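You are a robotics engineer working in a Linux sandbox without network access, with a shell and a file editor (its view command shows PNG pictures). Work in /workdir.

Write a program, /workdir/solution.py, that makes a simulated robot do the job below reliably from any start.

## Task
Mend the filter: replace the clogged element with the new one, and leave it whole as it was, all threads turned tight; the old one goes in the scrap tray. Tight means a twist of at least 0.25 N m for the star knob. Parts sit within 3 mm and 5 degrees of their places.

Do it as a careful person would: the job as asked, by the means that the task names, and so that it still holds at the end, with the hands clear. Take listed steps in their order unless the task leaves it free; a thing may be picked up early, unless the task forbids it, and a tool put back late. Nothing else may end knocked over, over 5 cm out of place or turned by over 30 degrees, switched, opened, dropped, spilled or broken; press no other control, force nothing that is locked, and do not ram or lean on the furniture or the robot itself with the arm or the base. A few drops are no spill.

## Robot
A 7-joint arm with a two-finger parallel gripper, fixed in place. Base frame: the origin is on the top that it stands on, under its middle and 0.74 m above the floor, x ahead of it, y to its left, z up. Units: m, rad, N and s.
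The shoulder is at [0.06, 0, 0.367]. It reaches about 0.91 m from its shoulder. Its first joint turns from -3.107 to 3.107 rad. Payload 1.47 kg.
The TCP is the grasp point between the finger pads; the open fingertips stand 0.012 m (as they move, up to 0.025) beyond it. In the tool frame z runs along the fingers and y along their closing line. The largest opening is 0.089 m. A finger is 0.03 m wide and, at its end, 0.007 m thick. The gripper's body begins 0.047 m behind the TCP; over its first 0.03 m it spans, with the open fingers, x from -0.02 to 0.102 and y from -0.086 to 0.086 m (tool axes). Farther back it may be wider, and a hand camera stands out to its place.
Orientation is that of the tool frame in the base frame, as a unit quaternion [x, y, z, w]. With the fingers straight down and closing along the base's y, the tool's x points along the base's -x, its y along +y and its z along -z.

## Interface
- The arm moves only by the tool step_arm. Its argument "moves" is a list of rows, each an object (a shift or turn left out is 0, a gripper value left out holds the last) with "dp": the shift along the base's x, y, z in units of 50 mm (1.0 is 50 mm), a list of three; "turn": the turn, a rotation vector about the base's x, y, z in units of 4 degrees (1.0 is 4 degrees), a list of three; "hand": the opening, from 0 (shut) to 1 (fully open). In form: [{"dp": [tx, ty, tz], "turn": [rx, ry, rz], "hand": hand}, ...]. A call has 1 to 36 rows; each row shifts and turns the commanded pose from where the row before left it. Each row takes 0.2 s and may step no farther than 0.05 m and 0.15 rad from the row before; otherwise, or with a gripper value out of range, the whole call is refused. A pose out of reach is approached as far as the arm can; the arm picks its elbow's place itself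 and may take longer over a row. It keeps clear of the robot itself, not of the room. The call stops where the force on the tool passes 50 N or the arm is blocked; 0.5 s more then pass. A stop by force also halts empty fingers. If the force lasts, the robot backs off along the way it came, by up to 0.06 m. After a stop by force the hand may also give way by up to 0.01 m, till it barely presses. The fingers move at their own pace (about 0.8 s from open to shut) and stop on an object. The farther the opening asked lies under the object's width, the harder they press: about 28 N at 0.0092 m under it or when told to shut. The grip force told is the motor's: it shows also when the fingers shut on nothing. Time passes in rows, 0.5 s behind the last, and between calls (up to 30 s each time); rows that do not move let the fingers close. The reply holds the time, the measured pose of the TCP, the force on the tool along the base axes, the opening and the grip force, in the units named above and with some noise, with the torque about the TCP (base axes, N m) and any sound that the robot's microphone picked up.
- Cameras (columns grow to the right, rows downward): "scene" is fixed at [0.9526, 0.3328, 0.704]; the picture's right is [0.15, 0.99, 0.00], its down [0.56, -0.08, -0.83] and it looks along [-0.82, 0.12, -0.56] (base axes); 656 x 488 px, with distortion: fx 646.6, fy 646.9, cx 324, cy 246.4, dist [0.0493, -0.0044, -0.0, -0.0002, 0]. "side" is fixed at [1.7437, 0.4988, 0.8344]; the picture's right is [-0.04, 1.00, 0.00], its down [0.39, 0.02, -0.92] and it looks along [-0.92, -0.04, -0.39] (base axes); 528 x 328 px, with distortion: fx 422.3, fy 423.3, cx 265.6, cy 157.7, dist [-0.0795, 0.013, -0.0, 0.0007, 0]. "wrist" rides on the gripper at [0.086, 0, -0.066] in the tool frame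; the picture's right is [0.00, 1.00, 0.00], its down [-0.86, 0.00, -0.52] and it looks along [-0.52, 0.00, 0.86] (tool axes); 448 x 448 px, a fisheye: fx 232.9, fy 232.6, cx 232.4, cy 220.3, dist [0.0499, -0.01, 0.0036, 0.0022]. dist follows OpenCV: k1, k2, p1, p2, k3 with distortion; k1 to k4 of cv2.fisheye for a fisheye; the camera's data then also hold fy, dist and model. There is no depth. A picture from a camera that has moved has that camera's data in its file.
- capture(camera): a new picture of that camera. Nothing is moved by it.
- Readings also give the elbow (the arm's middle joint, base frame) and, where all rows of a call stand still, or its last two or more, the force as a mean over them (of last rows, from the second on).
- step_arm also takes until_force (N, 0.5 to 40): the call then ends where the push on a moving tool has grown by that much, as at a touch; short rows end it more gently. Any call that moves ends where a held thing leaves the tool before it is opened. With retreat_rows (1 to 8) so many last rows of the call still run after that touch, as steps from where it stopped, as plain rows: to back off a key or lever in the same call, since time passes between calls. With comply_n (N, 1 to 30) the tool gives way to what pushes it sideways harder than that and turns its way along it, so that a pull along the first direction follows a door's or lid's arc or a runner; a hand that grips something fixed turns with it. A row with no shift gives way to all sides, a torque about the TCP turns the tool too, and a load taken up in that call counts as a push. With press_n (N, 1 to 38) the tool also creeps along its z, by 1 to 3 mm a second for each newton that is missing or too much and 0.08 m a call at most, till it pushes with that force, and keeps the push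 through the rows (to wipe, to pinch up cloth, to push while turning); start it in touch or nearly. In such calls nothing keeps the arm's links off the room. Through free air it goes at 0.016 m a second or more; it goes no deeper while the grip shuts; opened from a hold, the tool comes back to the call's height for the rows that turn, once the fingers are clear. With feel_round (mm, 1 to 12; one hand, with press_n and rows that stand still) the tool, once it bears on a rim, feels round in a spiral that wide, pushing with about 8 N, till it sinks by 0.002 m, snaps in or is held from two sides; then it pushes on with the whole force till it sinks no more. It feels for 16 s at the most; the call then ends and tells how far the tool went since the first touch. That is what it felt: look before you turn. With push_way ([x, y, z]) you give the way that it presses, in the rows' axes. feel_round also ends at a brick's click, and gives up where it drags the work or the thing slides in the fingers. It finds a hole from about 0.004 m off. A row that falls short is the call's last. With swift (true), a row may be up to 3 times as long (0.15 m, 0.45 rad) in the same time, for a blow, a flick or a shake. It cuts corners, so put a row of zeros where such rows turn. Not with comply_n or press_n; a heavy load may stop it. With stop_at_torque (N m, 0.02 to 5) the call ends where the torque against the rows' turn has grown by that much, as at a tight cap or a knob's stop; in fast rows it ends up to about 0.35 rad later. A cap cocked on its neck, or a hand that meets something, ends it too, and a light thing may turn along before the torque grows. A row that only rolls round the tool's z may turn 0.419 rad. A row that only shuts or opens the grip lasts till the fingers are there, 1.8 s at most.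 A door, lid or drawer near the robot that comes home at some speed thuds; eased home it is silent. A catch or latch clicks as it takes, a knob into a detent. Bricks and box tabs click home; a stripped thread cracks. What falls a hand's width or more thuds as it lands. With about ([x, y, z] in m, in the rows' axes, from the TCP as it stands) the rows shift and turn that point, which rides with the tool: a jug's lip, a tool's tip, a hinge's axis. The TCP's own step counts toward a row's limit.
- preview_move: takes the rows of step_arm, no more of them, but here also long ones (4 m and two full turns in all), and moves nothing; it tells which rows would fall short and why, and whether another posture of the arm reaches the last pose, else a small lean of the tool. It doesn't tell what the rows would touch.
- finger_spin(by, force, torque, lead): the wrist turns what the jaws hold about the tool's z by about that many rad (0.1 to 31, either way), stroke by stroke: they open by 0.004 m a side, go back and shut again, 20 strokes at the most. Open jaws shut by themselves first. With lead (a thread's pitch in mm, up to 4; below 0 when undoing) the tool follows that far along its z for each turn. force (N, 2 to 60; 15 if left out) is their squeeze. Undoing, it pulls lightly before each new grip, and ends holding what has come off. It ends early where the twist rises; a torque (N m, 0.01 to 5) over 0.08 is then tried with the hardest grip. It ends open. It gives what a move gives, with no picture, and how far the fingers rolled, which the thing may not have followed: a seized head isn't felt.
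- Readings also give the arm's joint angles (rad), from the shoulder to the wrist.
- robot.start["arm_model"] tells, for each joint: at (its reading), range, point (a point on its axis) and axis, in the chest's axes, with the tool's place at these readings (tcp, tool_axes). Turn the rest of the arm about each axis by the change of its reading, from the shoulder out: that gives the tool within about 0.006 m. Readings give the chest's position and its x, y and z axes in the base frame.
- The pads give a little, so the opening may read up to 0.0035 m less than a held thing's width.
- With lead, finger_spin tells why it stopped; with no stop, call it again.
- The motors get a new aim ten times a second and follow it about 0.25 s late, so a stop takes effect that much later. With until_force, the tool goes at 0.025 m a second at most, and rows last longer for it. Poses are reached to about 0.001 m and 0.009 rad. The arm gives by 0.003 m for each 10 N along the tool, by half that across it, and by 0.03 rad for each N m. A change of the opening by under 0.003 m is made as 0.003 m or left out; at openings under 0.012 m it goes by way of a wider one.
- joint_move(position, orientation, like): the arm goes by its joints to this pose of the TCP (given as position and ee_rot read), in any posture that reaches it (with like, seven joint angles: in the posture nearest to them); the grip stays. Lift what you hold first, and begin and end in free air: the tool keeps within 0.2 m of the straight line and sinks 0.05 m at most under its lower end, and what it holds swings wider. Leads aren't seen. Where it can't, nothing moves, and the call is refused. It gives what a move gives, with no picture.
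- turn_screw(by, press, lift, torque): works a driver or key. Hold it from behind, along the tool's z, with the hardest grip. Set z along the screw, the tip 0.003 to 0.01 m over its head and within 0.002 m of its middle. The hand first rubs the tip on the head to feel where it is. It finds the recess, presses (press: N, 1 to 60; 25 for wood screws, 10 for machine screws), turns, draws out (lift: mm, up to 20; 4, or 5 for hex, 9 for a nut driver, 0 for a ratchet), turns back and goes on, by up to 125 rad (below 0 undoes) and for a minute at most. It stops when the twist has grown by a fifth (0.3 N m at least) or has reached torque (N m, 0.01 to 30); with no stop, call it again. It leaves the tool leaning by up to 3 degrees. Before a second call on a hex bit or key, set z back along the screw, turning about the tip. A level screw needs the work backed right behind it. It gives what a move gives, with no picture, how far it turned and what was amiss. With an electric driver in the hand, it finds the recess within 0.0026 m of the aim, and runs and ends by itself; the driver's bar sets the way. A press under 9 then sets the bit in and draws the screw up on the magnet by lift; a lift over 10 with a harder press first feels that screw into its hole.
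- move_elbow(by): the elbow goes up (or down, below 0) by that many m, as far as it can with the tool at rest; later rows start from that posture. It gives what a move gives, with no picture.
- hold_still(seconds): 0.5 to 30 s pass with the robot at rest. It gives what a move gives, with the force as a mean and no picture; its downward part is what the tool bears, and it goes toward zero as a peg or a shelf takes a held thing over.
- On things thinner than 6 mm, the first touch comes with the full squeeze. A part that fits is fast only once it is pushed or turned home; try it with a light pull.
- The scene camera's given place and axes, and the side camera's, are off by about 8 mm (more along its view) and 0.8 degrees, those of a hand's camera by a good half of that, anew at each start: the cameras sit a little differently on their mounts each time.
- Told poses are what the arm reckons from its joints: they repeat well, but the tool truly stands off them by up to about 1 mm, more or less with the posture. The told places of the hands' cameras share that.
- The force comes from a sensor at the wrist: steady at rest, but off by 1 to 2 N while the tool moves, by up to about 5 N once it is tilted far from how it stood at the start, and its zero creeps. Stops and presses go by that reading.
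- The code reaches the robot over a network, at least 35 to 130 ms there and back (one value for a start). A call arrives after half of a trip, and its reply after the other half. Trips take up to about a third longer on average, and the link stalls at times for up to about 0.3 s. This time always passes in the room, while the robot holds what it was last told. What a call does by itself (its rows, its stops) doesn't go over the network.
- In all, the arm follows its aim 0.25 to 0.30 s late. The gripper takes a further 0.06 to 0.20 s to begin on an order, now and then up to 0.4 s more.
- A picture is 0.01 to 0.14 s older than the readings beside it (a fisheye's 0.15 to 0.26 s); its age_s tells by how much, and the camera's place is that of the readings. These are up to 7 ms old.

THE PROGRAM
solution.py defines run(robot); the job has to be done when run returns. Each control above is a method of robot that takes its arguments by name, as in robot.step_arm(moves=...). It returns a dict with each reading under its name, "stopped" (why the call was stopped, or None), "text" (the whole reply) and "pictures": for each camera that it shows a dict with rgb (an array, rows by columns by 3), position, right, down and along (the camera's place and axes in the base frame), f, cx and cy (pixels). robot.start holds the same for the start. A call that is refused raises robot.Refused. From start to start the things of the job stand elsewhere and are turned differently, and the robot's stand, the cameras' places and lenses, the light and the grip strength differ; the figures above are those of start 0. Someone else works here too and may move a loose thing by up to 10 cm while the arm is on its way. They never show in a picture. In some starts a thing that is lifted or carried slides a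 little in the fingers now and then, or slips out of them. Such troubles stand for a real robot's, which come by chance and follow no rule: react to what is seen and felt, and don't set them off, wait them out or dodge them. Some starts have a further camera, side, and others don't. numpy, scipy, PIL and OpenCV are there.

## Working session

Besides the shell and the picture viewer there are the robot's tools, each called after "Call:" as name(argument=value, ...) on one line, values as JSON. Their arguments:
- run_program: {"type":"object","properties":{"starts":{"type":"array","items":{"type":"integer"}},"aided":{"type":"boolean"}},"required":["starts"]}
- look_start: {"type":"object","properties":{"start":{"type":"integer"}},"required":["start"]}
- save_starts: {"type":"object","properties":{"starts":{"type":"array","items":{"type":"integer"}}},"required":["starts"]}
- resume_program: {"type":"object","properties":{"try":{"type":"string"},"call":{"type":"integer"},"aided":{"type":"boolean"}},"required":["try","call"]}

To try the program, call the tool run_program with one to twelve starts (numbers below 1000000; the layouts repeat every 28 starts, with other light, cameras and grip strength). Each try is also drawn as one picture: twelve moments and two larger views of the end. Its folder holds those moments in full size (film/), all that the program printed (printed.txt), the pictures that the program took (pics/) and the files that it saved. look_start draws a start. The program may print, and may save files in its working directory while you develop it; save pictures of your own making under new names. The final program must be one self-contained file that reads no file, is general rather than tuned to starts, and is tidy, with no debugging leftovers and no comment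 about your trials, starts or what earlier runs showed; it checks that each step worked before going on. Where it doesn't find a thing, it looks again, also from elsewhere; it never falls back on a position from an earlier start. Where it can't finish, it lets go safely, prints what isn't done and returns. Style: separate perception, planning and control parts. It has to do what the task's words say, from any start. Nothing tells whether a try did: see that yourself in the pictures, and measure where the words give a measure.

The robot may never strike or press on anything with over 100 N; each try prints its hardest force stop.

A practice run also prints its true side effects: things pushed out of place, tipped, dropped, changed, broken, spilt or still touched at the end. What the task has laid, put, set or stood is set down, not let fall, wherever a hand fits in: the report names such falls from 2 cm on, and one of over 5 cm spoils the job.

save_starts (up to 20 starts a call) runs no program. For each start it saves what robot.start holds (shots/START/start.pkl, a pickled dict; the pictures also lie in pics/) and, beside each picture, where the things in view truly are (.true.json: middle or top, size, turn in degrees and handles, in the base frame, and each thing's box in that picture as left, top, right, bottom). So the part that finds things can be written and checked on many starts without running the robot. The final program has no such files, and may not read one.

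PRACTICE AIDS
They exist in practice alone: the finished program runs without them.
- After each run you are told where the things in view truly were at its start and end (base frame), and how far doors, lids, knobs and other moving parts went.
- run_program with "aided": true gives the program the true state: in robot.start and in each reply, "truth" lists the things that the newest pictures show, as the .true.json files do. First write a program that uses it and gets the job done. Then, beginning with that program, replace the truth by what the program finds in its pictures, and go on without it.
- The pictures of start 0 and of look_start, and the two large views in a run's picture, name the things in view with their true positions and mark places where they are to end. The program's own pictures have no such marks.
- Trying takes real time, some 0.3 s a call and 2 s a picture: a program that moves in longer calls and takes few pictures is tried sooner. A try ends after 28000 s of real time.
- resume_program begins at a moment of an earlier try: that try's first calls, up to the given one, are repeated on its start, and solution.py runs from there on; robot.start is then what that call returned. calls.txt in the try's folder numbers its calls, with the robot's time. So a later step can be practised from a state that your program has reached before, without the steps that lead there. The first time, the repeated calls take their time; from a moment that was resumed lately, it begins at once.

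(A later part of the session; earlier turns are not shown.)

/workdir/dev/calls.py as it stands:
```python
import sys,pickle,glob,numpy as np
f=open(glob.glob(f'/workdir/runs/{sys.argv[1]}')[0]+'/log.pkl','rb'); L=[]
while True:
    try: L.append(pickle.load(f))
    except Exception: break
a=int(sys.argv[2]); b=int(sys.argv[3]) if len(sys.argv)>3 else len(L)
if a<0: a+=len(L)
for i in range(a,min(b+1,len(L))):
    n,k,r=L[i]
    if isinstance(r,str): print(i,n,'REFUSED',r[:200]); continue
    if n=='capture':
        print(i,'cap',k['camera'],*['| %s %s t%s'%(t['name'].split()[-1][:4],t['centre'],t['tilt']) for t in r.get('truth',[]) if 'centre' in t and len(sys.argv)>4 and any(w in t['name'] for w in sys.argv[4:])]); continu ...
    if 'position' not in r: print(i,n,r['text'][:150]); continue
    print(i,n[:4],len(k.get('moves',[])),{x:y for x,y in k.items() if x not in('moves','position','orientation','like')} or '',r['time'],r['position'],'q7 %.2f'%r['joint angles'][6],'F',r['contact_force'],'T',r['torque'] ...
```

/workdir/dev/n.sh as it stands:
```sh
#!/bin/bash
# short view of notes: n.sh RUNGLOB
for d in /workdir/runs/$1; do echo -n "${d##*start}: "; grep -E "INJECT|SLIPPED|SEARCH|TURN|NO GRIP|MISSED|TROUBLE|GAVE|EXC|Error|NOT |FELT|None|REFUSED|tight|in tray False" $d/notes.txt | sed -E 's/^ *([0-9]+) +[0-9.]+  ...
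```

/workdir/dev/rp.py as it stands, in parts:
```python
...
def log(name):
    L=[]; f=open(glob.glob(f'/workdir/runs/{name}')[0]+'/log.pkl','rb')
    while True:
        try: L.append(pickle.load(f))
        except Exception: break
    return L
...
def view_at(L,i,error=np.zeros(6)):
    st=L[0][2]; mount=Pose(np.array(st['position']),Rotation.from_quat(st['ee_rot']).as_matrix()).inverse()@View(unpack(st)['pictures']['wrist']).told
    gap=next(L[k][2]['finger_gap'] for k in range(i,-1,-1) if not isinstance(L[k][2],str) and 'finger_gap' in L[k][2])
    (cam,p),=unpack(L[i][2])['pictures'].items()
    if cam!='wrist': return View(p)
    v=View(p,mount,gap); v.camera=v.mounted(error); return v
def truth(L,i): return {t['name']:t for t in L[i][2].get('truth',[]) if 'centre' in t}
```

Call:
run_program(starts=[172,173,174,175,176,177,178,179,180,181,182,183], aided=true)

```text
start 172: the program ran to its end; ended at 578 s after 289 calls; force stops 0; side effects: cf old was dropped, not set down; picture: runs/034_start172/film.png
truly, at the start (base frame, m): new element middle [0.31, -0.637, 0.04], turned -56.0 degrees; filter bowl middle [0.23, -0.6, 0.092], turned -90.0 degrees; star knob middle [0.23, -0.6, 0.156], turned -90.0 degrees; scrap tray top [0.25, -0.38, 0.004], turned -90.0 degrees
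truly, at the end (base frame, m): new element middle [0.23, -0.601, 0.08], turned 121.0 degrees; filter bowl middle [0.231, -0.6, 0.092], turned -60.0 degrees; star knob middle [0.23, -0.6, 0.156], turned -124.0 degrees; clogged element middle [0.268, -0.366, 0.026], turned -6.0 degrees; scrap tray top [0.25, -0.379, 0.004], turned -90.0 degrees; coolant filter leaflet middle [0.473, -0.7, 0.133], turned -95.0 degrees; scrap tray middle [0.25, -0.379, 0.018], turned -90.0 degrees
The star knob bears a twist of 0.54 N m.
The filter is mended.

start 173: the program ran to its end; ended at 832 s after 402 calls; force stops 0; side effects: none; picture: runs/034_start173/film.png
truly, at the start (base frame, m): new element middle [0.591, -0.337, 0.04], turned 165.0 degrees; filter bowl middle [0.445, -0.262, 0.092], turned -45.0 degrees; star knob middle [0.445, -0.262, 0.156], turned -45.0 degrees; scrap tray top [0.304, -0.092, 0.004], turned -45.0 degrees
truly, at the end (base frame, m): new element middle [0.446, -0.262, 0.08], turned -140.0 degrees; filter bowl middle [0.446, -0.262, 0.092], turned -30.0 degrees; star knob middle [0.445, -0.262, 0.156], turned -82.0 degrees; clogged element middle [0.305, -0.096, 0.044], turned -36.0 degrees; scrap tray top [0.304, -0.092, 0.004], turned -45.0 degrees; scrap tray middle [0.304, -0.092, 0.018], turned -45.0 degrees; coolant filter leaflet middle [0.607, 0.014, 0.133], turned -41.0 degrees
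The star knob bears a twist of 0.51 N m.
The filter is mended.

start 174: the program ran to its end; ended at 813 s after 429 calls; force stops 0; side effects: cf scrap was pushed out of place; cf old was dropped, not set down; picture: runs/034_start174/film.png
truly, at the start (base frame, m): new element middle [0.192, 0.39, 0.04], turned 25.0 degrees; filter bowl middle [0.226, 0.481, 0.092], turned 45.0 degrees; star knob middle [0.226, 0.481, 0.156], turned 45.0 degrees; scrap tray top [0.057, 0.339, 0.004], turned 45.0 degrees
truly, at the end (base frame, m): new element middle [0.226, 0.481, 0.08], turned 95.0 degrees; brass end cap middle [0.226, 0.481, 0.13], turned 51.0 degrees; filter bowl middle [0.295, 0.381, 0.039], turned -143.0 degrees; star knob middle [0.432, 0.348, 0.012], turned -54.0 degrees; clogged element middle [0.215, 0.181, 0.022], turned -139.0 degrees; scrap tray top [0.308, 0.409, 0.011], turned 42.0 degrees; scrap tray middle [0.309, 0.408, 0.025], turned 42.0 degrees
Stopped, since the filter bowl was not found. Not done: fit the bowl; screw the star knob on tight.

start 175: the program ran to its end; ended at 802 s after 433 calls; force stops 0; side effects: cf scrap was pushed out of place; picture: runs/034_start175/film.png
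truly, at the start (base frame, m): new element middle [0.738, -0.303, 0.04], turned 78.0 degrees; filter bowl middle [0.552, -0.297, 0.092], turned -45.0 degrees; star knob middle [0.552, -0.297, 0.156], turned -45.0 degrees; scrap tray top [0.41, -0.127, 0.004], turned -45.0 degrees; scrap tray middle [0.41, -0.127, 0.018], turned -45.0 degrees
truly, at the end (base frame, m): new element middle [0.552, -0.297, 0.08], turned 73.0 degrees; filter bowl middle [0.551, -0.297, 0.092], turned -103.0 degrees; star knob middle [0.552, -0.297, 0.156], turned -80.0 degrees; clogged element middle [0.268, -0.235, 0.044], turned 158.0 degrees; scrap tray top [0.265, -0.238, 0.004], turned -15.0 degrees; coolant filter leaflet middle [0.808, -0.16, 0.133], turned -45.0 degrees; scrap tray middle [0.265, -0.238, 0.018], turned -15.0 degrees
The star knob bears a twist of 0.59 N m.
The filter is mended.

start 176: the program ran to its end; ended at 733 s after 366 calls; force stops 0; side effects: cf scrap was pushed out of place; picture: runs/034_start176/film.png
truly, at the start (base frame, m): new element middle [0.604, 0.392, 0.04], turned 20.0 degrees; filter bowl middle [0.438, 0.41, 0.092], turned 45.0 degrees; star knob middle [0.438, 0.41, 0.156], turned 45.0 degrees; scrap tray top [0.269, 0.269, 0.004], turned 45.0 degrees; coolant filter leaflet middle [0.171, 0.511, 0.133], turned 53.0 degrees; scrap tray middle [0.269, 0.269, 0.018], turned 45.0 degrees
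truly, at the end (base frame, m): new element middle [0.439, 0.41, 0.08], turned 123.0 degrees; filter bowl middle [0.439, 0.411, 0.092], turned 42.0 degrees; star knob middle [0.332, 0.324, 0.015], turned 157.0 degrees; clogged element middle [0.556, 0.128, 0.022], turned 57.0 degrees; scrap tray top [0.463, 0.22, 0.004], turned 15.0 degrees; coolant filter leaflet middle [0.171, 0.511, 0.133], turned 53.0 degrees; scrap tray middle [0.463, 0.22, 0.018], turned 15.0 degrees
Stopped, since the hand finds no way to pick up the fallen star knob. Not done: screw the star knob on tight.

start 177: the program ran to its end; ended at 558 s after 283 calls; force stops 0; side effects: cf old was dropped, not set down; picture: runs/034_start177/film.png
truly, at the start (base frame, m): new element middle [0.278, -0.73, 0.04], turned -46.0 degrees; filter bowl middle [0.23, -0.6, 0.092], turned -90.0 degrees; star knob middle [0.23, -0.6, 0.156], turned -90.0 degrees; scrap tray top [0.25, -0.38, 0.004], turned -90.0 degrees; scrap tray middle [0.25, -0.38, 0.018], turned -90.0 degrees
truly, at the end (base frame, m): new element middle [0.397, -0.675, 0.021], turned -2.0 degrees; brass end cap middle [0.34, -0.52, 0.01], turned -78.0 degrees; filter bowl middle [0.091, -0.46, 0.052], turned -102.0 degrees; star knob middle [0.08, -0.58, 0.012], turned 138.0 degrees; clogged element middle [0.267, -0.363, 0.026], turned -54.0 degrees; scrap tray top [0.25, -0.38, 0.004], turned -90.0 degrees; scrap tray middle [0.25, -0.38, 0.018], turned -90.0 degrees
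Stopped, since the new element was not found. Not done: fit the new element; fit the brass cap; fit the bowl; screw the star knob on tight.

start 178: the program ran to its end; ended at 538 s after 269 calls; force stops 0; side effects: none; picture: runs/034_start178/film.png
truly, at the start (base frame, m): new element middle [0.266, 0.686, 0.04], turned -111.0 degrees; filter bowl middle [0.191, 0.516, 0.092], turned 45.0 degrees; star knob middle [0.191, 0.516, 0.156], turned 45.0 degrees; scrap tray top [0.021, 0.375, 0.004], turned 45.0 degrees; coolant filter leaflet middle [0.066, 0.705, 0.133], turned 45.0 degrees
truly, at the end (base frame, m): new element middle [0.49, 0.733, 0.022], turned 18.0 degrees; brass end cap middle [0.222, 0.376, 0.01], turned 36.0 degrees; filter bowl middle [0.362, 0.516, 0.052], turned 32.0 degrees; star knob middle [0.301, 0.418, 0.012], turned 44.0 degrees; clogged element middle [0.026, 0.377, 0.044], turned 65.0 degrees; scrap tray top [0.021, 0.375, 0.004], turned 45.0 degrees
Stopped, since the hand finds no way to pick up the fallen new element. Not done: fit the new element; fit the brass cap; fit the bowl; screw the star knob on tight.

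start 179: the program ran to its end; ended at 946 s after 465 calls; force stops 0; side effects: cf old was dropped, not set down; picture: runs/034_start179/film.png
truly, at the start (base frame, m): new element middle [0.262, 0.316, 0.04], turned 114.0 degrees; filter bowl middle [0.23, 0.45, 0.092], turned -90.0 degrees; star knob middle [0.23, 0.45, 0.156], turned -90.0 degrees; scrap tray top [0.25, 0.67, 0.004], turned -90.0 degrees; coolant filter leaflet middle [0.472, 0.56, 0.133], turned -88.0 degrees
truly, at the end (base frame, m): new element middle [0.23, 0.45, 0.08], turned -124.0 degrees; filter bowl middle [0.229, 0.45, 0.092], turned -28.0 degrees; star knob middle [0.23, 0.45, 0.156], turned 50.0 degrees; clogged element middle [0.284, 0.718, 0.041], turned -94.0 degrees; scrap tray top [0.252, 0.671, 0.004], turned -90.0 degrees; coolant filter leaflet middle [0.472, 0.56, 0.133], turned -88.0 degrees; scrap tray middle [0.252, 0.671, 0.018], turned -90.0 degrees
The star knob bears a twist of 0.64 N m.
The filter is mended.

start 180: the program ran to its end; ended at 615 s after 336 calls; force stops 0; side effects: none; picture: runs/034_start180/film.png
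truly, at the start (base frame, m): new element middle [0.71, -0.259, 0.04], turned 87.0 degrees; filter bowl middle [0.587, -0.262, 0.092], turned -45.0 degrees; star knob middle [0.587, -0.262, 0.156], turned -45.0 degrees; scrap tray top [0.445, -0.092, 0.004], turned -45.0 degrees; scrap tray middle [0.445, -0.092, 0.018], turned -45.0 degrees
truly, at the end (base frame, m): new element middle [0.587, -0.262, 0.08], turned 78.0 degrees; filter bowl middle [0.588, -0.262, 0.092], turned -105.0 degrees; star knob middle [0.587, -0.262, 0.156], turned -74.0 degrees; clogged element middle [0.449, -0.094, 0.044], turned -17.0 degrees; scrap tray top [0.445, -0.092, 0.004], turned -45.0 degrees; coolant filter leaflet middle [0.806, -0.108, 0.133], turned -36.0 degrees; scrap tray middle [0.445, -0.092, 0.018], turned -45.0 degrees
The star knob bears a twist of 0.54 N m.
The filter is mended.

start 181: the program ran to its end; ended at 791 s after 417 calls; force stops 0; side effects: cf bowl was dropped, not set down; cf old was dropped, not set down; cf cap was dropped, not set down; picture: runs/034_start181/film.png
truly, at the start (base frame, m): new element middle [0.049, 0.653, 0.04], turned -52.0 degrees; filter bowl middle [0.127, 0.509, 0.092], turned -135.0 degrees; star knob middle [0.127, 0.509, 0.156], turned -135.0 degrees; scrap tray top [0.297, 0.65, 0.004], turned -135.0 degrees; coolant filter leaflet middle [0.386, 0.409, 0.133], turned -142.0 degrees
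truly, at the end (base frame, m): new element middle [0.127, 0.509, 0.08], turned -62.0 degrees; filter bowl middle [0.127, 0.509, 0.092], turned -128.0 degrees; star knob middle [0.127, 0.509, 0.156], turned 61.0 degrees; clogged element middle [0.295, 0.647, 0.044], turned 178.0 degrees; scrap tray top [0.308, 0.661, 0.004], turned -140.0 degrees; coolant filter leaflet middle [0.386, 0.409, 0.133], turned -142.0 degrees; scrap tray middle [0.308, 0.661, 0.018], turned -140.0 degrees
The star knob bears a twist of 0.44 N m.
The filter is mended.

start 182: the program ran to its end; ended at 725 s after 373 calls; force stops 0; side effects: cf cap was dropped, not set down; cf bowl was dropped, not set down; picture: runs/034_start182/film.png
truly, at the start (base frame, m): new element middle [0.148, 0.671, 0.04], turned -166.0 degrees; filter bowl middle [0.27, 0.55, 0.092], turned 90.0 degrees; star knob middle [0.27, 0.55, 0.156], turned 90.0 degrees; scrap tray top [0.25, 0.33, 0.004], turned 90.0 degrees; coolant filter leaflet middle [-0.095, 0.558, 0.133], turned 95.0 degrees
truly, at the end (base frame, m): new element middle [0.27, 0.55, 0.08], turned 179.0 degrees; filter bowl middle [0.27, 0.551, 0.092], turned -2.0 degrees; star knob middle [0.27, 0.55, 0.156], turned 50.0 degrees; clogged element middle [0.247, 0.335, 0.044], turned 81.0 degrees; scrap tray top [0.25, 0.33, 0.004], turned 90.0 degrees; scrap tray middle [0.25, 0.33, 0.018], turned 90.0 degrees; coolant filter leaflet middle [-0.095, 0.558, 0.133], turned 95.0 degrees
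The star knob bears a twist of 0.49 N m.
The filter is mended.

start 183: the program ran to its end; ended at 706 s after 380 calls; force stops 0; side effects: none; picture: runs/034_start183/film.png
truly, at the start (base frame, m): new element middle [0.119, -0.455, 0.04], turned -152.0 degrees; filter bowl middle [0.23, -0.6, 0.092], turned -90.0 degrees; star knob middle [0.23, -0.6, 0.156], turned -90.0 degrees; scrap tray top [0.25, -0.38, 0.004], turned -90.0 degrees
truly, at the end (base frame, m): new element middle [0.23, -0.6, 0.08], turned -146.0 degrees; filter bowl middle [0.23, -0.6, 0.092], turned -129.0 degrees; star knob middle [0.23, -0.6, 0.156], turned 118.0 degrees; clogged element middle [0.252, -0.384, 0.044], turned -79.0 degrees; scrap tray top [0.25, -0.38, 0.004], turned -90.0 degrees; scrap tray middle [0.25, -0.38, 0.018], turned -90.0 degrees; coolant filter leaflet middle [0.57, -0.572, 0.133], turned -78.0 degrees
The star knob bears a twist of 0.49 N m.
The filter is mended.
```

```bash
cd /workdir; dev/n.sh '034*' 90 | sed 's/tight True//'; cat > dev/tray.py <<'E'
import sys,os
exec(open('/workdir/dev/rp.py').read())
for d in sorted(glob.glob('/workdir/runs/'+sys.argv[1])):
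    L=log(os.path.basename(d)); last=None; out=[]
    for i in range(len(L)):
        if not isinstance(L[i][2],dict): continue
        t=truth(L,i).get('scrap tray')
        if t:
            c=np.array(t['centre'])
            if last is not None and np.linalg.norm(c-last)>0.004: out.append('%d:%s'%(i,((c-last)*1e3).round().astype(int)))
            last=c
    print(d[-3:],*out)
E
python3 dev/tray.py '034*'
```

```text
172: 87 SLIPPED bowl [0.0913 -0.4709 0.2386]|97 SEARCH bowl t0|103 INJECT cap travel 4 7|106 SLIPPED cap [0.3312 -0.5191 0.1999]|116 SEARCH cap t0|122 INJECT clogged travel 4 8|125 SLIPPED clogged [0.2546 -0.4190 0.2489]|135 SEARCH clogged t89|143 INJECT new travel 6 9|146 SLIPPED new [0.2302 -0.6003 0.2936]|156 SEARCH new t90|157 TURN new [90 11.46] [-12.10 20] r0.66 pinch 0.064|178 SEARCH new t0|282  None|
173: 86 INJECT bowl travel 5 8|89 SLIPPED bowl [0.5460 -0.1711 0.2480]|99 SEARCH bowl t90|100 TURN bowl [90.02 0] [-118.75 30] r0.58 pinch 0.080|102 NO GRIP bowl [0.02 -0.57 2.90]|113 SEARCH bowl t90|114 TURN bowl [90.38 0] [-118.66 30] r0.58 pinch 0.080|116 NO GRIP bowl [-0.31 -0.44 2.60]|127 SEARCH bowl t90|128 TURN bowl [90.37 8.59] [-118.12 25] r0.56 pinch 0.066|150 SEARCH bowl t0|166 INJECT clogged draw 16 30|169 SLIPPED clogged [0.4455 -0.2609 0.2308]|179 SEARCH clogged t0|209 INJECT new travel 5 11|212 SLIPPED new [0.5320 -0.3068 0.2935]|222 SEARCH new t89|223 TURN new [90.30 0] [-2.76 40] r0.66 pinch 0.052|225 NO GRIP new [1.45 2.37 2.87]|235 SEARCH new t89|236 TURN new [90.74 11.46] [-2.66 40] r0.69 pinch 0.028|238 NO GRIP new [2.90 -2.75 31.77]|248 SEARCH new t88|249 TURN new [88.51 11.46] [-3.26 30] r0.65 pinch 0.064|270 SEARCH new t0|295 INJECT cap travel 6 10|298 SLIPPED cap [0.4496 -0.2923 0.2305]|308 SEARCH cap t0|395  None|
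174: 74 INJECT knob travel 13 20|77 SLIPPED knob [0.3192 0.4007 0.2404]|98 SEARCH knob t0|128 INJECT clogged travel 6 10|131 SLIPPED clogged [0.0585 0.3400 0.2950]|141 SEARCH clogged t0|149 INJECT new travel 4 10|152 SLIPPED new [0.1998 0.4127 0.2936]|162 SEARCH new t89|163 TURN new [89.69 0] [-61.41 -36.22] r0.44 pinch 0.064|184 SEARCH new t0|212 FELT [0.08 -1.96 -0] stopped in row 3: it sank and bears again, or is held from two si|228 INJECT bowl travel 6 11|231 SLIPPED bowl [0.2789 0.4258 0.3138]|252 SEARCH bowl t91|253 TURN bowl [91.51 0] [76.96 -35] r0.45 pinch 0.080|274 SEARCH bowl None None|285 SEARCH bowl None None|296 SEARCH bowl None None|307 SEARCH bowl None None|318 SEARCH bowl None None|318 TROUBLE the bowl was not found|329 SEARCH bowl None None|340 SEARCH bowl None None|351 SEARCH bowl None None|362 SEARCH bowl None None|373 SEARCH bowl None None|373 TROUBLE the bowl was not found|384 SEARCH bowl None None|395 SEARCH bowl None None|406 SEARCH bowl None None|417 SEARCH bowl None None|428 SEARCH bowl None None|428 TROUBLE the bowl was not found|428 GAVE UP the bowl was not found|
175: 87 SLIPPED bowl [0.3617 -0.3063 0.2557]|97 SEARCH bowl t89|98 TURN bowl [89.80 0] [114.80 25] r0.43 pinch 0.080|120 SEARCH bowl t0|126 INJECT cap travel 10 13|129 SLIPPED cap [0.6126 -0.1965 0.1997]|139 SEARCH cap t0|145 INJECT clogged travel 1 8|148 SLIPPED clogged [0.5113 -0.2343 0.2740]|158 SEARCH clogged t89|159 TURN clogged [90.25 0] [-23.24 35] r0.44 pinch 0.064|180 SEARCH clogged t0|190 SLIPPED clogged [0.5007 -0.3579 0.2081]|200 SEARCH clogged t0|210 NOT BARE|239 SEARCH clogged t0|272 INJECT new travel 0 10|275 SLIPPED new [0.7369 -0.3023 0.1895]|285 SEARCH new t0|311 SLIPPED cap [0.6151 -0.2046 0.2055]|321 SEARCH cap t0|328 MISSED cap 00|329 NO GRIP cap [-0.0578 -0.0188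 -0.6000]|339 SEARCH cap t0|426  None|
176: 108 INJECT clogged draw 25 30|111 SLIPPED clogged [0.4384 0.4099 0.2740]|121 SEARCH clogged t0|151 INJECT new travel 4 11|154 SLIPPED new [0.5711 0.4001 0.2941]|164 SEARCH new t88|165 TURN new [88.26 0] [80.61 45] r0.67 pinch 0.040|187 SEARCH new t0|212 INJECT cap travel 1 11|215 SLIPPED cap [0.3568 0.4930 0.1928]|225 SEARCH cap t0|250 INJECT bowl travel 5 12|253 SLIPPED bowl [0.4472 0.2739 0.3143]|263 SEARCH bowl t0|288 INJECT knob travel 9 24|291 SLIPPED knob [0.5021 0.3339 0.2399]|312 SEARCH knob t180|313 TURN knob [180 90] [-82.12 -35] r0.45 pinch 0.017|321 SLIPPED knob [0.5145 0.2616 0.0544]|343 SEARCH knob t49|343 TROUBLE the hand finds no way to pick up the fallen knob|354 SEARCH knob t49|354 TROUBLE the hand finds no way to pick up the fallen knob|365 SEARCH knob t50|365 TROUBLE the hand finds no way to pick up the fallen knob|365 GAVE UP the hand finds no way to pick up the fallen knob|
177: 96 INJECT cap draw 8 10|99 SLIPPED cap [0.2308 -0.5995 0.2311]|109 SEARCH cap t2|127 INJECT clogged travel 6 8|130 SLIPPED clogged [0.2511 -0.3840 0.2084]|140 SEARCH clogged t90|148 INJECT new travel 7 10|151 SLIPPED new [0.2291 -0.5962 0.2867]|161 SEARCH new None None|172 SEARCH new None None|183 SEARCH new None None|194 SEARCH new None None|194 TROUBLE the new was not found|205 SEARCH new None None|216 SEARCH new None None|227 SEARCH new None None|238 SEARCH new None None|238 TROUBLE the new was not found|249 SEARCH new None None|260 SEARCH new None None|271 SEARCH new None None|282 SEARCH new None None|282 TROUBLE the new was not found|282 GAVE UP the new was not found|
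178: 74 INJECT knob travel 18 23|77 SLIPPED knob [0.2962 0.4215 0.2399]|98 SEARCH knob t180|99 TURN knob [180 90] [-26.43 55] r0.58 pinch 0.017|128 SEARCH knob t88|129 TURN knob [88.33 0] [60.89 55] r0.43 pinch 0.017|151 SEARCH knob t0|155 INJECT bowl draw 15 31|158 SLIPPED bowl [0.1905 0.5161 0.2386]|168 SEARCH bowl t0|222 INJECT new travel 6 10|225 SLIPPED new [0.2051 0.5493 0.2834]|246 SEARCH new t92|246 TROUBLE the hand finds no way to pick up the fallen new|257 SEARCH new t92|257 TROUBLE the hand finds no way to pick up the fallen new|268 SEARCH new t92|268 TROUBLE the hand finds no way to pick up the fallen new|268 GAVE UP the hand finds no way to pick up the fallen new|
179: 74 INJECT knob travel 5 22|77 SLIPPED knob [0.1822 0.4549 0.2411]|87 SEARCH knob t180|88 TURN knob [180 90] [-13.06 -35] r0.48 pinch 0.017|109 SEARCH knob t90|110 TURN knob [90.82 11.46] [57.93 -20] r0.51 pinch 0.017|131 SEARCH knob t0|137 INJECT bowl travel 6 9|140 SLIPPED bowl [0.0908 0.5703 0.2478]|150 SEARCH bowl t89|151 TURN bowl [89.59 0] [82.45 45] r0.54 pinch 0.066|174 SEARCH bowl t0|192 INJECT clogged travel 6 9|195 SLIPPED clogged [0.2505 0.6681 0.2473]|205 SEARCH clogged t114|213 INJECT new travel 4 10|216 SLIPPED new [0.2600 0.3493 0.2855]|226 SEARCH new t90|227 TURN new [89.89 0] [72.97 35] r0.38 pinch 0.064|251 SEARCH new t0|276 INJECT cap travel 0 8|279 SLIPPED cap [0.3316 0.4510 0.1447]|289 SEARCH cap t0|314 INJECT bowl travel 8 11|317 SLIPPED bowl [0.2305 0.4495 0.3137]|338 SEARCH bowl t89|339 TURN bowl [89.52 0] [-36.51 45] r0.70 pinch 0.066|345 SLIPPED bowl [0.0319 0.6986 0.1835]|366 SEARCH bowl t89|367 TURN bowl [89.65 0] [-25.87 45] r0.64 pinch 0.066|388 SEARCH bowl t0|458  None|
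180: 86 INJECT bowl travel 1 9|89 SLIPPED bowl [0.5179 -0.2765 0.3137]|99 SEARCH bowl t7|115 INJECT cap draw 4 11|118 SLIPPED cap [0.5866 -0.2618 0.2092]|128 SEARCH cap t1|146 INJECT clogged travel 3 8|149 SLIPPED clogged [0.5001 -0.1425 0.2560]|159 SEARCH clogged t0|192 INJECT new travel 1 9|195 SLIPPED new [0.7064 -0.2581 0.2123]|205 SEARCH new t0|231 SLIPPED cap [0.6191 -0.1835 0.2063]|241 SEARCH cap t0|329  None|
181: 72 INJECT knob draw 2 3|75 SLIPPED knob [0.1281 0.5087 0.2337]|86 SEARCH knob t0|119 INJECT bowl travel 4 9|122 SLIPPED bowl [-0.0212 0.4297 0.3135]|132 SEARCH bowl t0|136 INJECT cap draw 10 11|139 SLIPPED cap [0.1270 0.5090 0.2323]|149 SEARCH cap t2|167 INJECT clogged travel 1 9|170 SLIPPED clogged [0.1765 0.5597 0.2951]|180 SEARCH clogged t90|181 TURN clogged [90.17 90] [5.28 0] r0.69 pinch 0.064|202 SEARCH clogged t88|203 TURN clogged [88.58 0] [-56.93 -35] r0.53 pinch 0.064|225 SEARCH clogged t0|229 look clogged None [000 000]|239 SEARCH clogged t0|289 INJECT cap travel 4 9|292 SLIPPED cap [0.0854 0.5416 0.2364]|302 SEARCH cap t0|327 INJECT bowl travel 4 10|330 SLIPPED bowl [0.0258 0.4651 0.3129]|340 SEARCH bowl t0|410  None|
182: 98 INJECT cap travel 3 8|101 SLIPPED cap [0.1484 0.4833 0.1990]|111 SEARCH cap t0|156 INJECT new travel 9 11|159 SLIPPED new [0.2707 0.5502 0.2886]|169 SEARCH new t6|191 INJECT cap travel 4 10|194 SLIPPED cap [0.1752 0.5007 0.2056]|204 SEARCH cap t0|229 INJECT bowl travel 6 10|232 SLIPPED bowl [0.3070 0.5333 0.3140]|253 SEARCH bowl t89|254 TURN bowl [89.53 0] [10.68 45] r0.82 pinch 0.066|275 SEARCH bowl t0|300 INJECT knob travel 7 24|303 SLIPPED knob [0.1517 0.5553 0.2395]|313 SEARCH knob t0|366  None|
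183: 98 INJECT cap travel 0 9|101 SLIPPED cap [0.1939 -0.5913 0.2245]|111 SEARCH cap t3|127 INJECT clogged draw 12 30|130 SLIPPED clogged [0.2298 -0.5999 0.2114]|140 SEARCH clogged t0|170 INJECT new travel 0 10|173 SLIPPED new [0.1174 -0.4548 0.1857]|183 SEARCH new t0|226 SLIPPED bowl [0.3687 -0.5401 0.2282]|236 SEARCH bowl t0|261 INJECT knob travel 2 24|264 SLIPPED knob [0.0772 -0.5904 0.2035]|274 SEARCH knob t180|277 TURN knob [180 90] [-66.83 55] r0.65 pinch 0.017|298 SEARCH knob t89|299 TURN knob [89.37 11.46] [30.98 45] r0.53 pinch 0.017|320 SEARCH knob t0|373  None|
172
173
174 166:[21  3  0] 168:[239  64 124] 170:[  0   0 -63] 171:[  0   0 -12] 172:[-30  32 -19] 194:[ 10 -13  -5] 264:[ 12 -17 -18]
175 86:[-19  27   0] 102:[10 -3  0] 104:[-136 -163  194] 106:[  0   0 -58] 107:[ -1   0 -35] 108:[ 1  0 -6] 109:[  1  26 -95]
176 316:[ 7  5 -1] 318:[181 -92  86] 320:[ -1  22 -37] 322:[  7  16 -47]
177
178
179
180
181 167:[11 11  0]
182
183
```

```bash
cd /workdir && python3 dev/calls.py '034*174' 162 172 new tray | cut -c1-200;  python3 dev/calls.py '034*175' 97 109 bowl tray | cut -c1-200; python3 dev/calls.py '034*176' 312 322 knob tray | cut -c1-200; cat > /tmp/k.py <<'E'
exec(open('/workdir/dev/dr.py').read())
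rows=[]
for name,a,c in (('034_start174',162,169),('034_start175',97,105),('034_start176',312,319)):
    L=log(name); caps=[i for i in range(len(L)) if L[i][0]=='capture']; c=min(caps,key=lambda i:abs(i-c))
    rows.append(np.vstack([view_at(L,i).rgb for i in (a,c)]))
cv2.imwrite('/workdir/v.png',np.hstack(rows).astype(np.uint8)[...,::-1])
E
python3 /tmp/k.py
```

```text
162 cap wrist | elem [0.135, 0.422, 0.022] t90 | tray [0.056, 0.339, 0.018] t0
163 preview_move every row is in reach
164 step 22  305.0 [0.1112, 0.4398, 0.1364] q7 -0.82 F [0.3, 0.1, 0.2] T -0.01 0.072 0.0 
165 step 20 {'until_force': 4} 309.6 [0.1121, 0.4398, 0.0373] q7 -0.76 F [0.0, 0.2, 0.5] T 0.01 0.072 0.0 
166 step 1  311.6 [0.1119, 0.4414, 0.0405] q7 -0.78 F [0.6, -0.8, 9.4] T 0.03 0.0437 27.5 
167 preview_move every row is in reach
168 step 29  318.6 [0.4104, 0.4493, 0.1682] q7 -2.35 F [0.3, 0.1, -1.4] T 0.01 0.0441 27.4 
169 cap wrist | elem [0.411, 0.449, 0.137] t4 | tray [0.316, 0.406, 0.142] t99
170 step 2  319.8 [0.411, 0.4504, 0.1044] q7 -2.41 F [0.3, 0.1, -1.4] T 0.0 0.0441 27.9 
171 step 6 {'until_force': 3.0} 321.2 [0.4108, 0.4494, 0.092] q7 -2.42 F [-0.5, -0.9, 1.2] T -0.04 0.0441 27.4 stopped in row 5: the force on the tool chang
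172 step 1  322.7 [0.4108, 0.4495, 0.092] q7 -2.42 F [0.1, -0.3, 0.5] T -0.01 0.072 0.0 
97 cap wrist | bowl [0.416, -0.223, 0.029] t90 | tray [0.39, -0.098, 0.018] t0
98 preview_move every row is in reach
99 step 36  171.3 [0.4359, -0.2129, 0.1509] q7 2.29 F [-0.2, 0.7, 0.7] T 0.01 0.086 0.0 
100 step 6  173.1 [0.4418, -0.2038, 0.1362] q7 2.54 F [0.2, 0.3, 0.9] T 0.0 0.086 0.2 
101 step 21 {'until_force': 4} 177.8 [0.4418, -0.2036, 0.0353] q7 2.67 F [0.0, 0.3, 1.1] T 0.01 0.086 0.1 
102 step 1  183.4 [0.4417, -0.2037, 0.0355] q7 2.66 F [0.3, 0.9, 0.8] T -0.05 0.0607 27.6 
103 preview_move every row is in reach
104 step 29  189.9 [0.3609, -0.3129, 0.1837] q7 0.48 F [-0.1, 1.6, -4.7] T -0.07 0.0605 28.4 
105 cap wrist | bowl [0.364, -0.308, 0.151] t1 | tray [0.264, -0.264, 0.212] t90
106 step 2  191.0 [0.3615, -0.3135, 0.1259] q7 0.43 F [-0.3, 1.4, -4.5] T -0.11 0.0605 28.0 
107 step 7 {'until_force': 3.0} 193.0 [0.3604, -0.3133, 0.0909] q7 0.41 F [-0.2, 1.4, -4.4] T -0.08 0.0605 27.7 
108 step 17 {'until_force': 3.0} 195.6 [0.3609, -0.3131, 0.0847] q7 0.41 F [-1.0, 2.0, -1.6] T -0.08 0.0605 27.7 stopped in row 10: the force on the tool chan
109 step 1  196.8 [0.3609, -0.3131, 0.0847] q7 0.41 F [-0.4, 1.4, -1.7] T -0.1 0.0855 0.1 
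312 cap wrist | knob [0.334, 0.352, 0.012] t180 | tray [0.269, 0.269, 0.018] t0
313 preview_move every row is in reach
314 step 20  606.2 [0.3259, 0.3602, 0.1311] q7 -0.62 F [0.3, 0.3, 1.4] T -0.05 0.0669 0.0 
315 step 21 {'until_force': 4} 611.1 [0.3262, 0.3599, 0.0308] q7 -0.46 F [0.8, 0.1, 2.2] T -0.09 0.0669 0.1 
316 step 1  616.7 [0.326, 0.361, 0.0321] q7 -0.46 F [-0.1, -0.3, 6.8] T -0.04 0.0416 27.4 
317 preview_move every row is in reach
318 step 26  622.7 [0.515, 0.2613, 0.1282] q7 -2.40 F [-0.2, -0.1, -3.7] T -0.04 0.0411 28.1 
319 cap wrist | knob [0.498, 0.272, 0.117] t90 | tray [0.457, 0.182, 0.103] t90
320 step 2  624.0 [0.5145, 0.2616, 0.0544] q7 -2.44 F [-0.3, -0.2, -0.9] T -0.05 0.0029 25.2 
321 step 1  624.8 [0.5145, 0.2616, 0.0544] q7 -2.44 F [-0.4, -0.5, -2.0] T -0.03 0.0029 25.6 
322 step 36  632.7 [0.5145, 0.2619, 0.3296] q7 1.43 F [0.7, 0.4, 1.2] T -0.03 0.0889 0.0 
```

View /workdir/v.png

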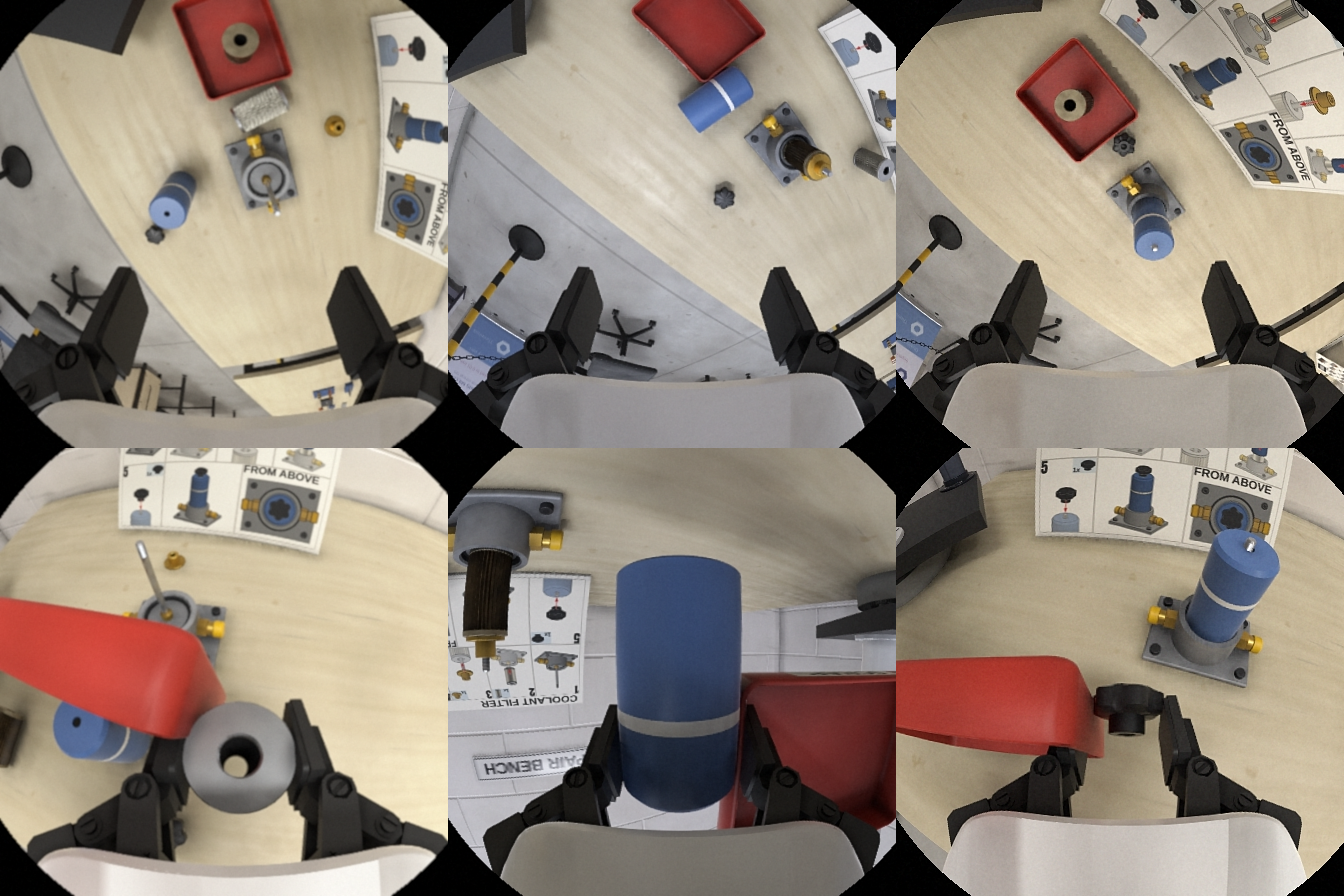

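```bash
cd /workdir && wc -l src/*
```

```text
   79 src/a_head.py
  166 src/b_models.py
  234 src/c_view.py
  255 src/d_find.py
  345 src/e_plan.py
  127 src/f_arm.py
  455 src/g_job.py
 1661 total
```

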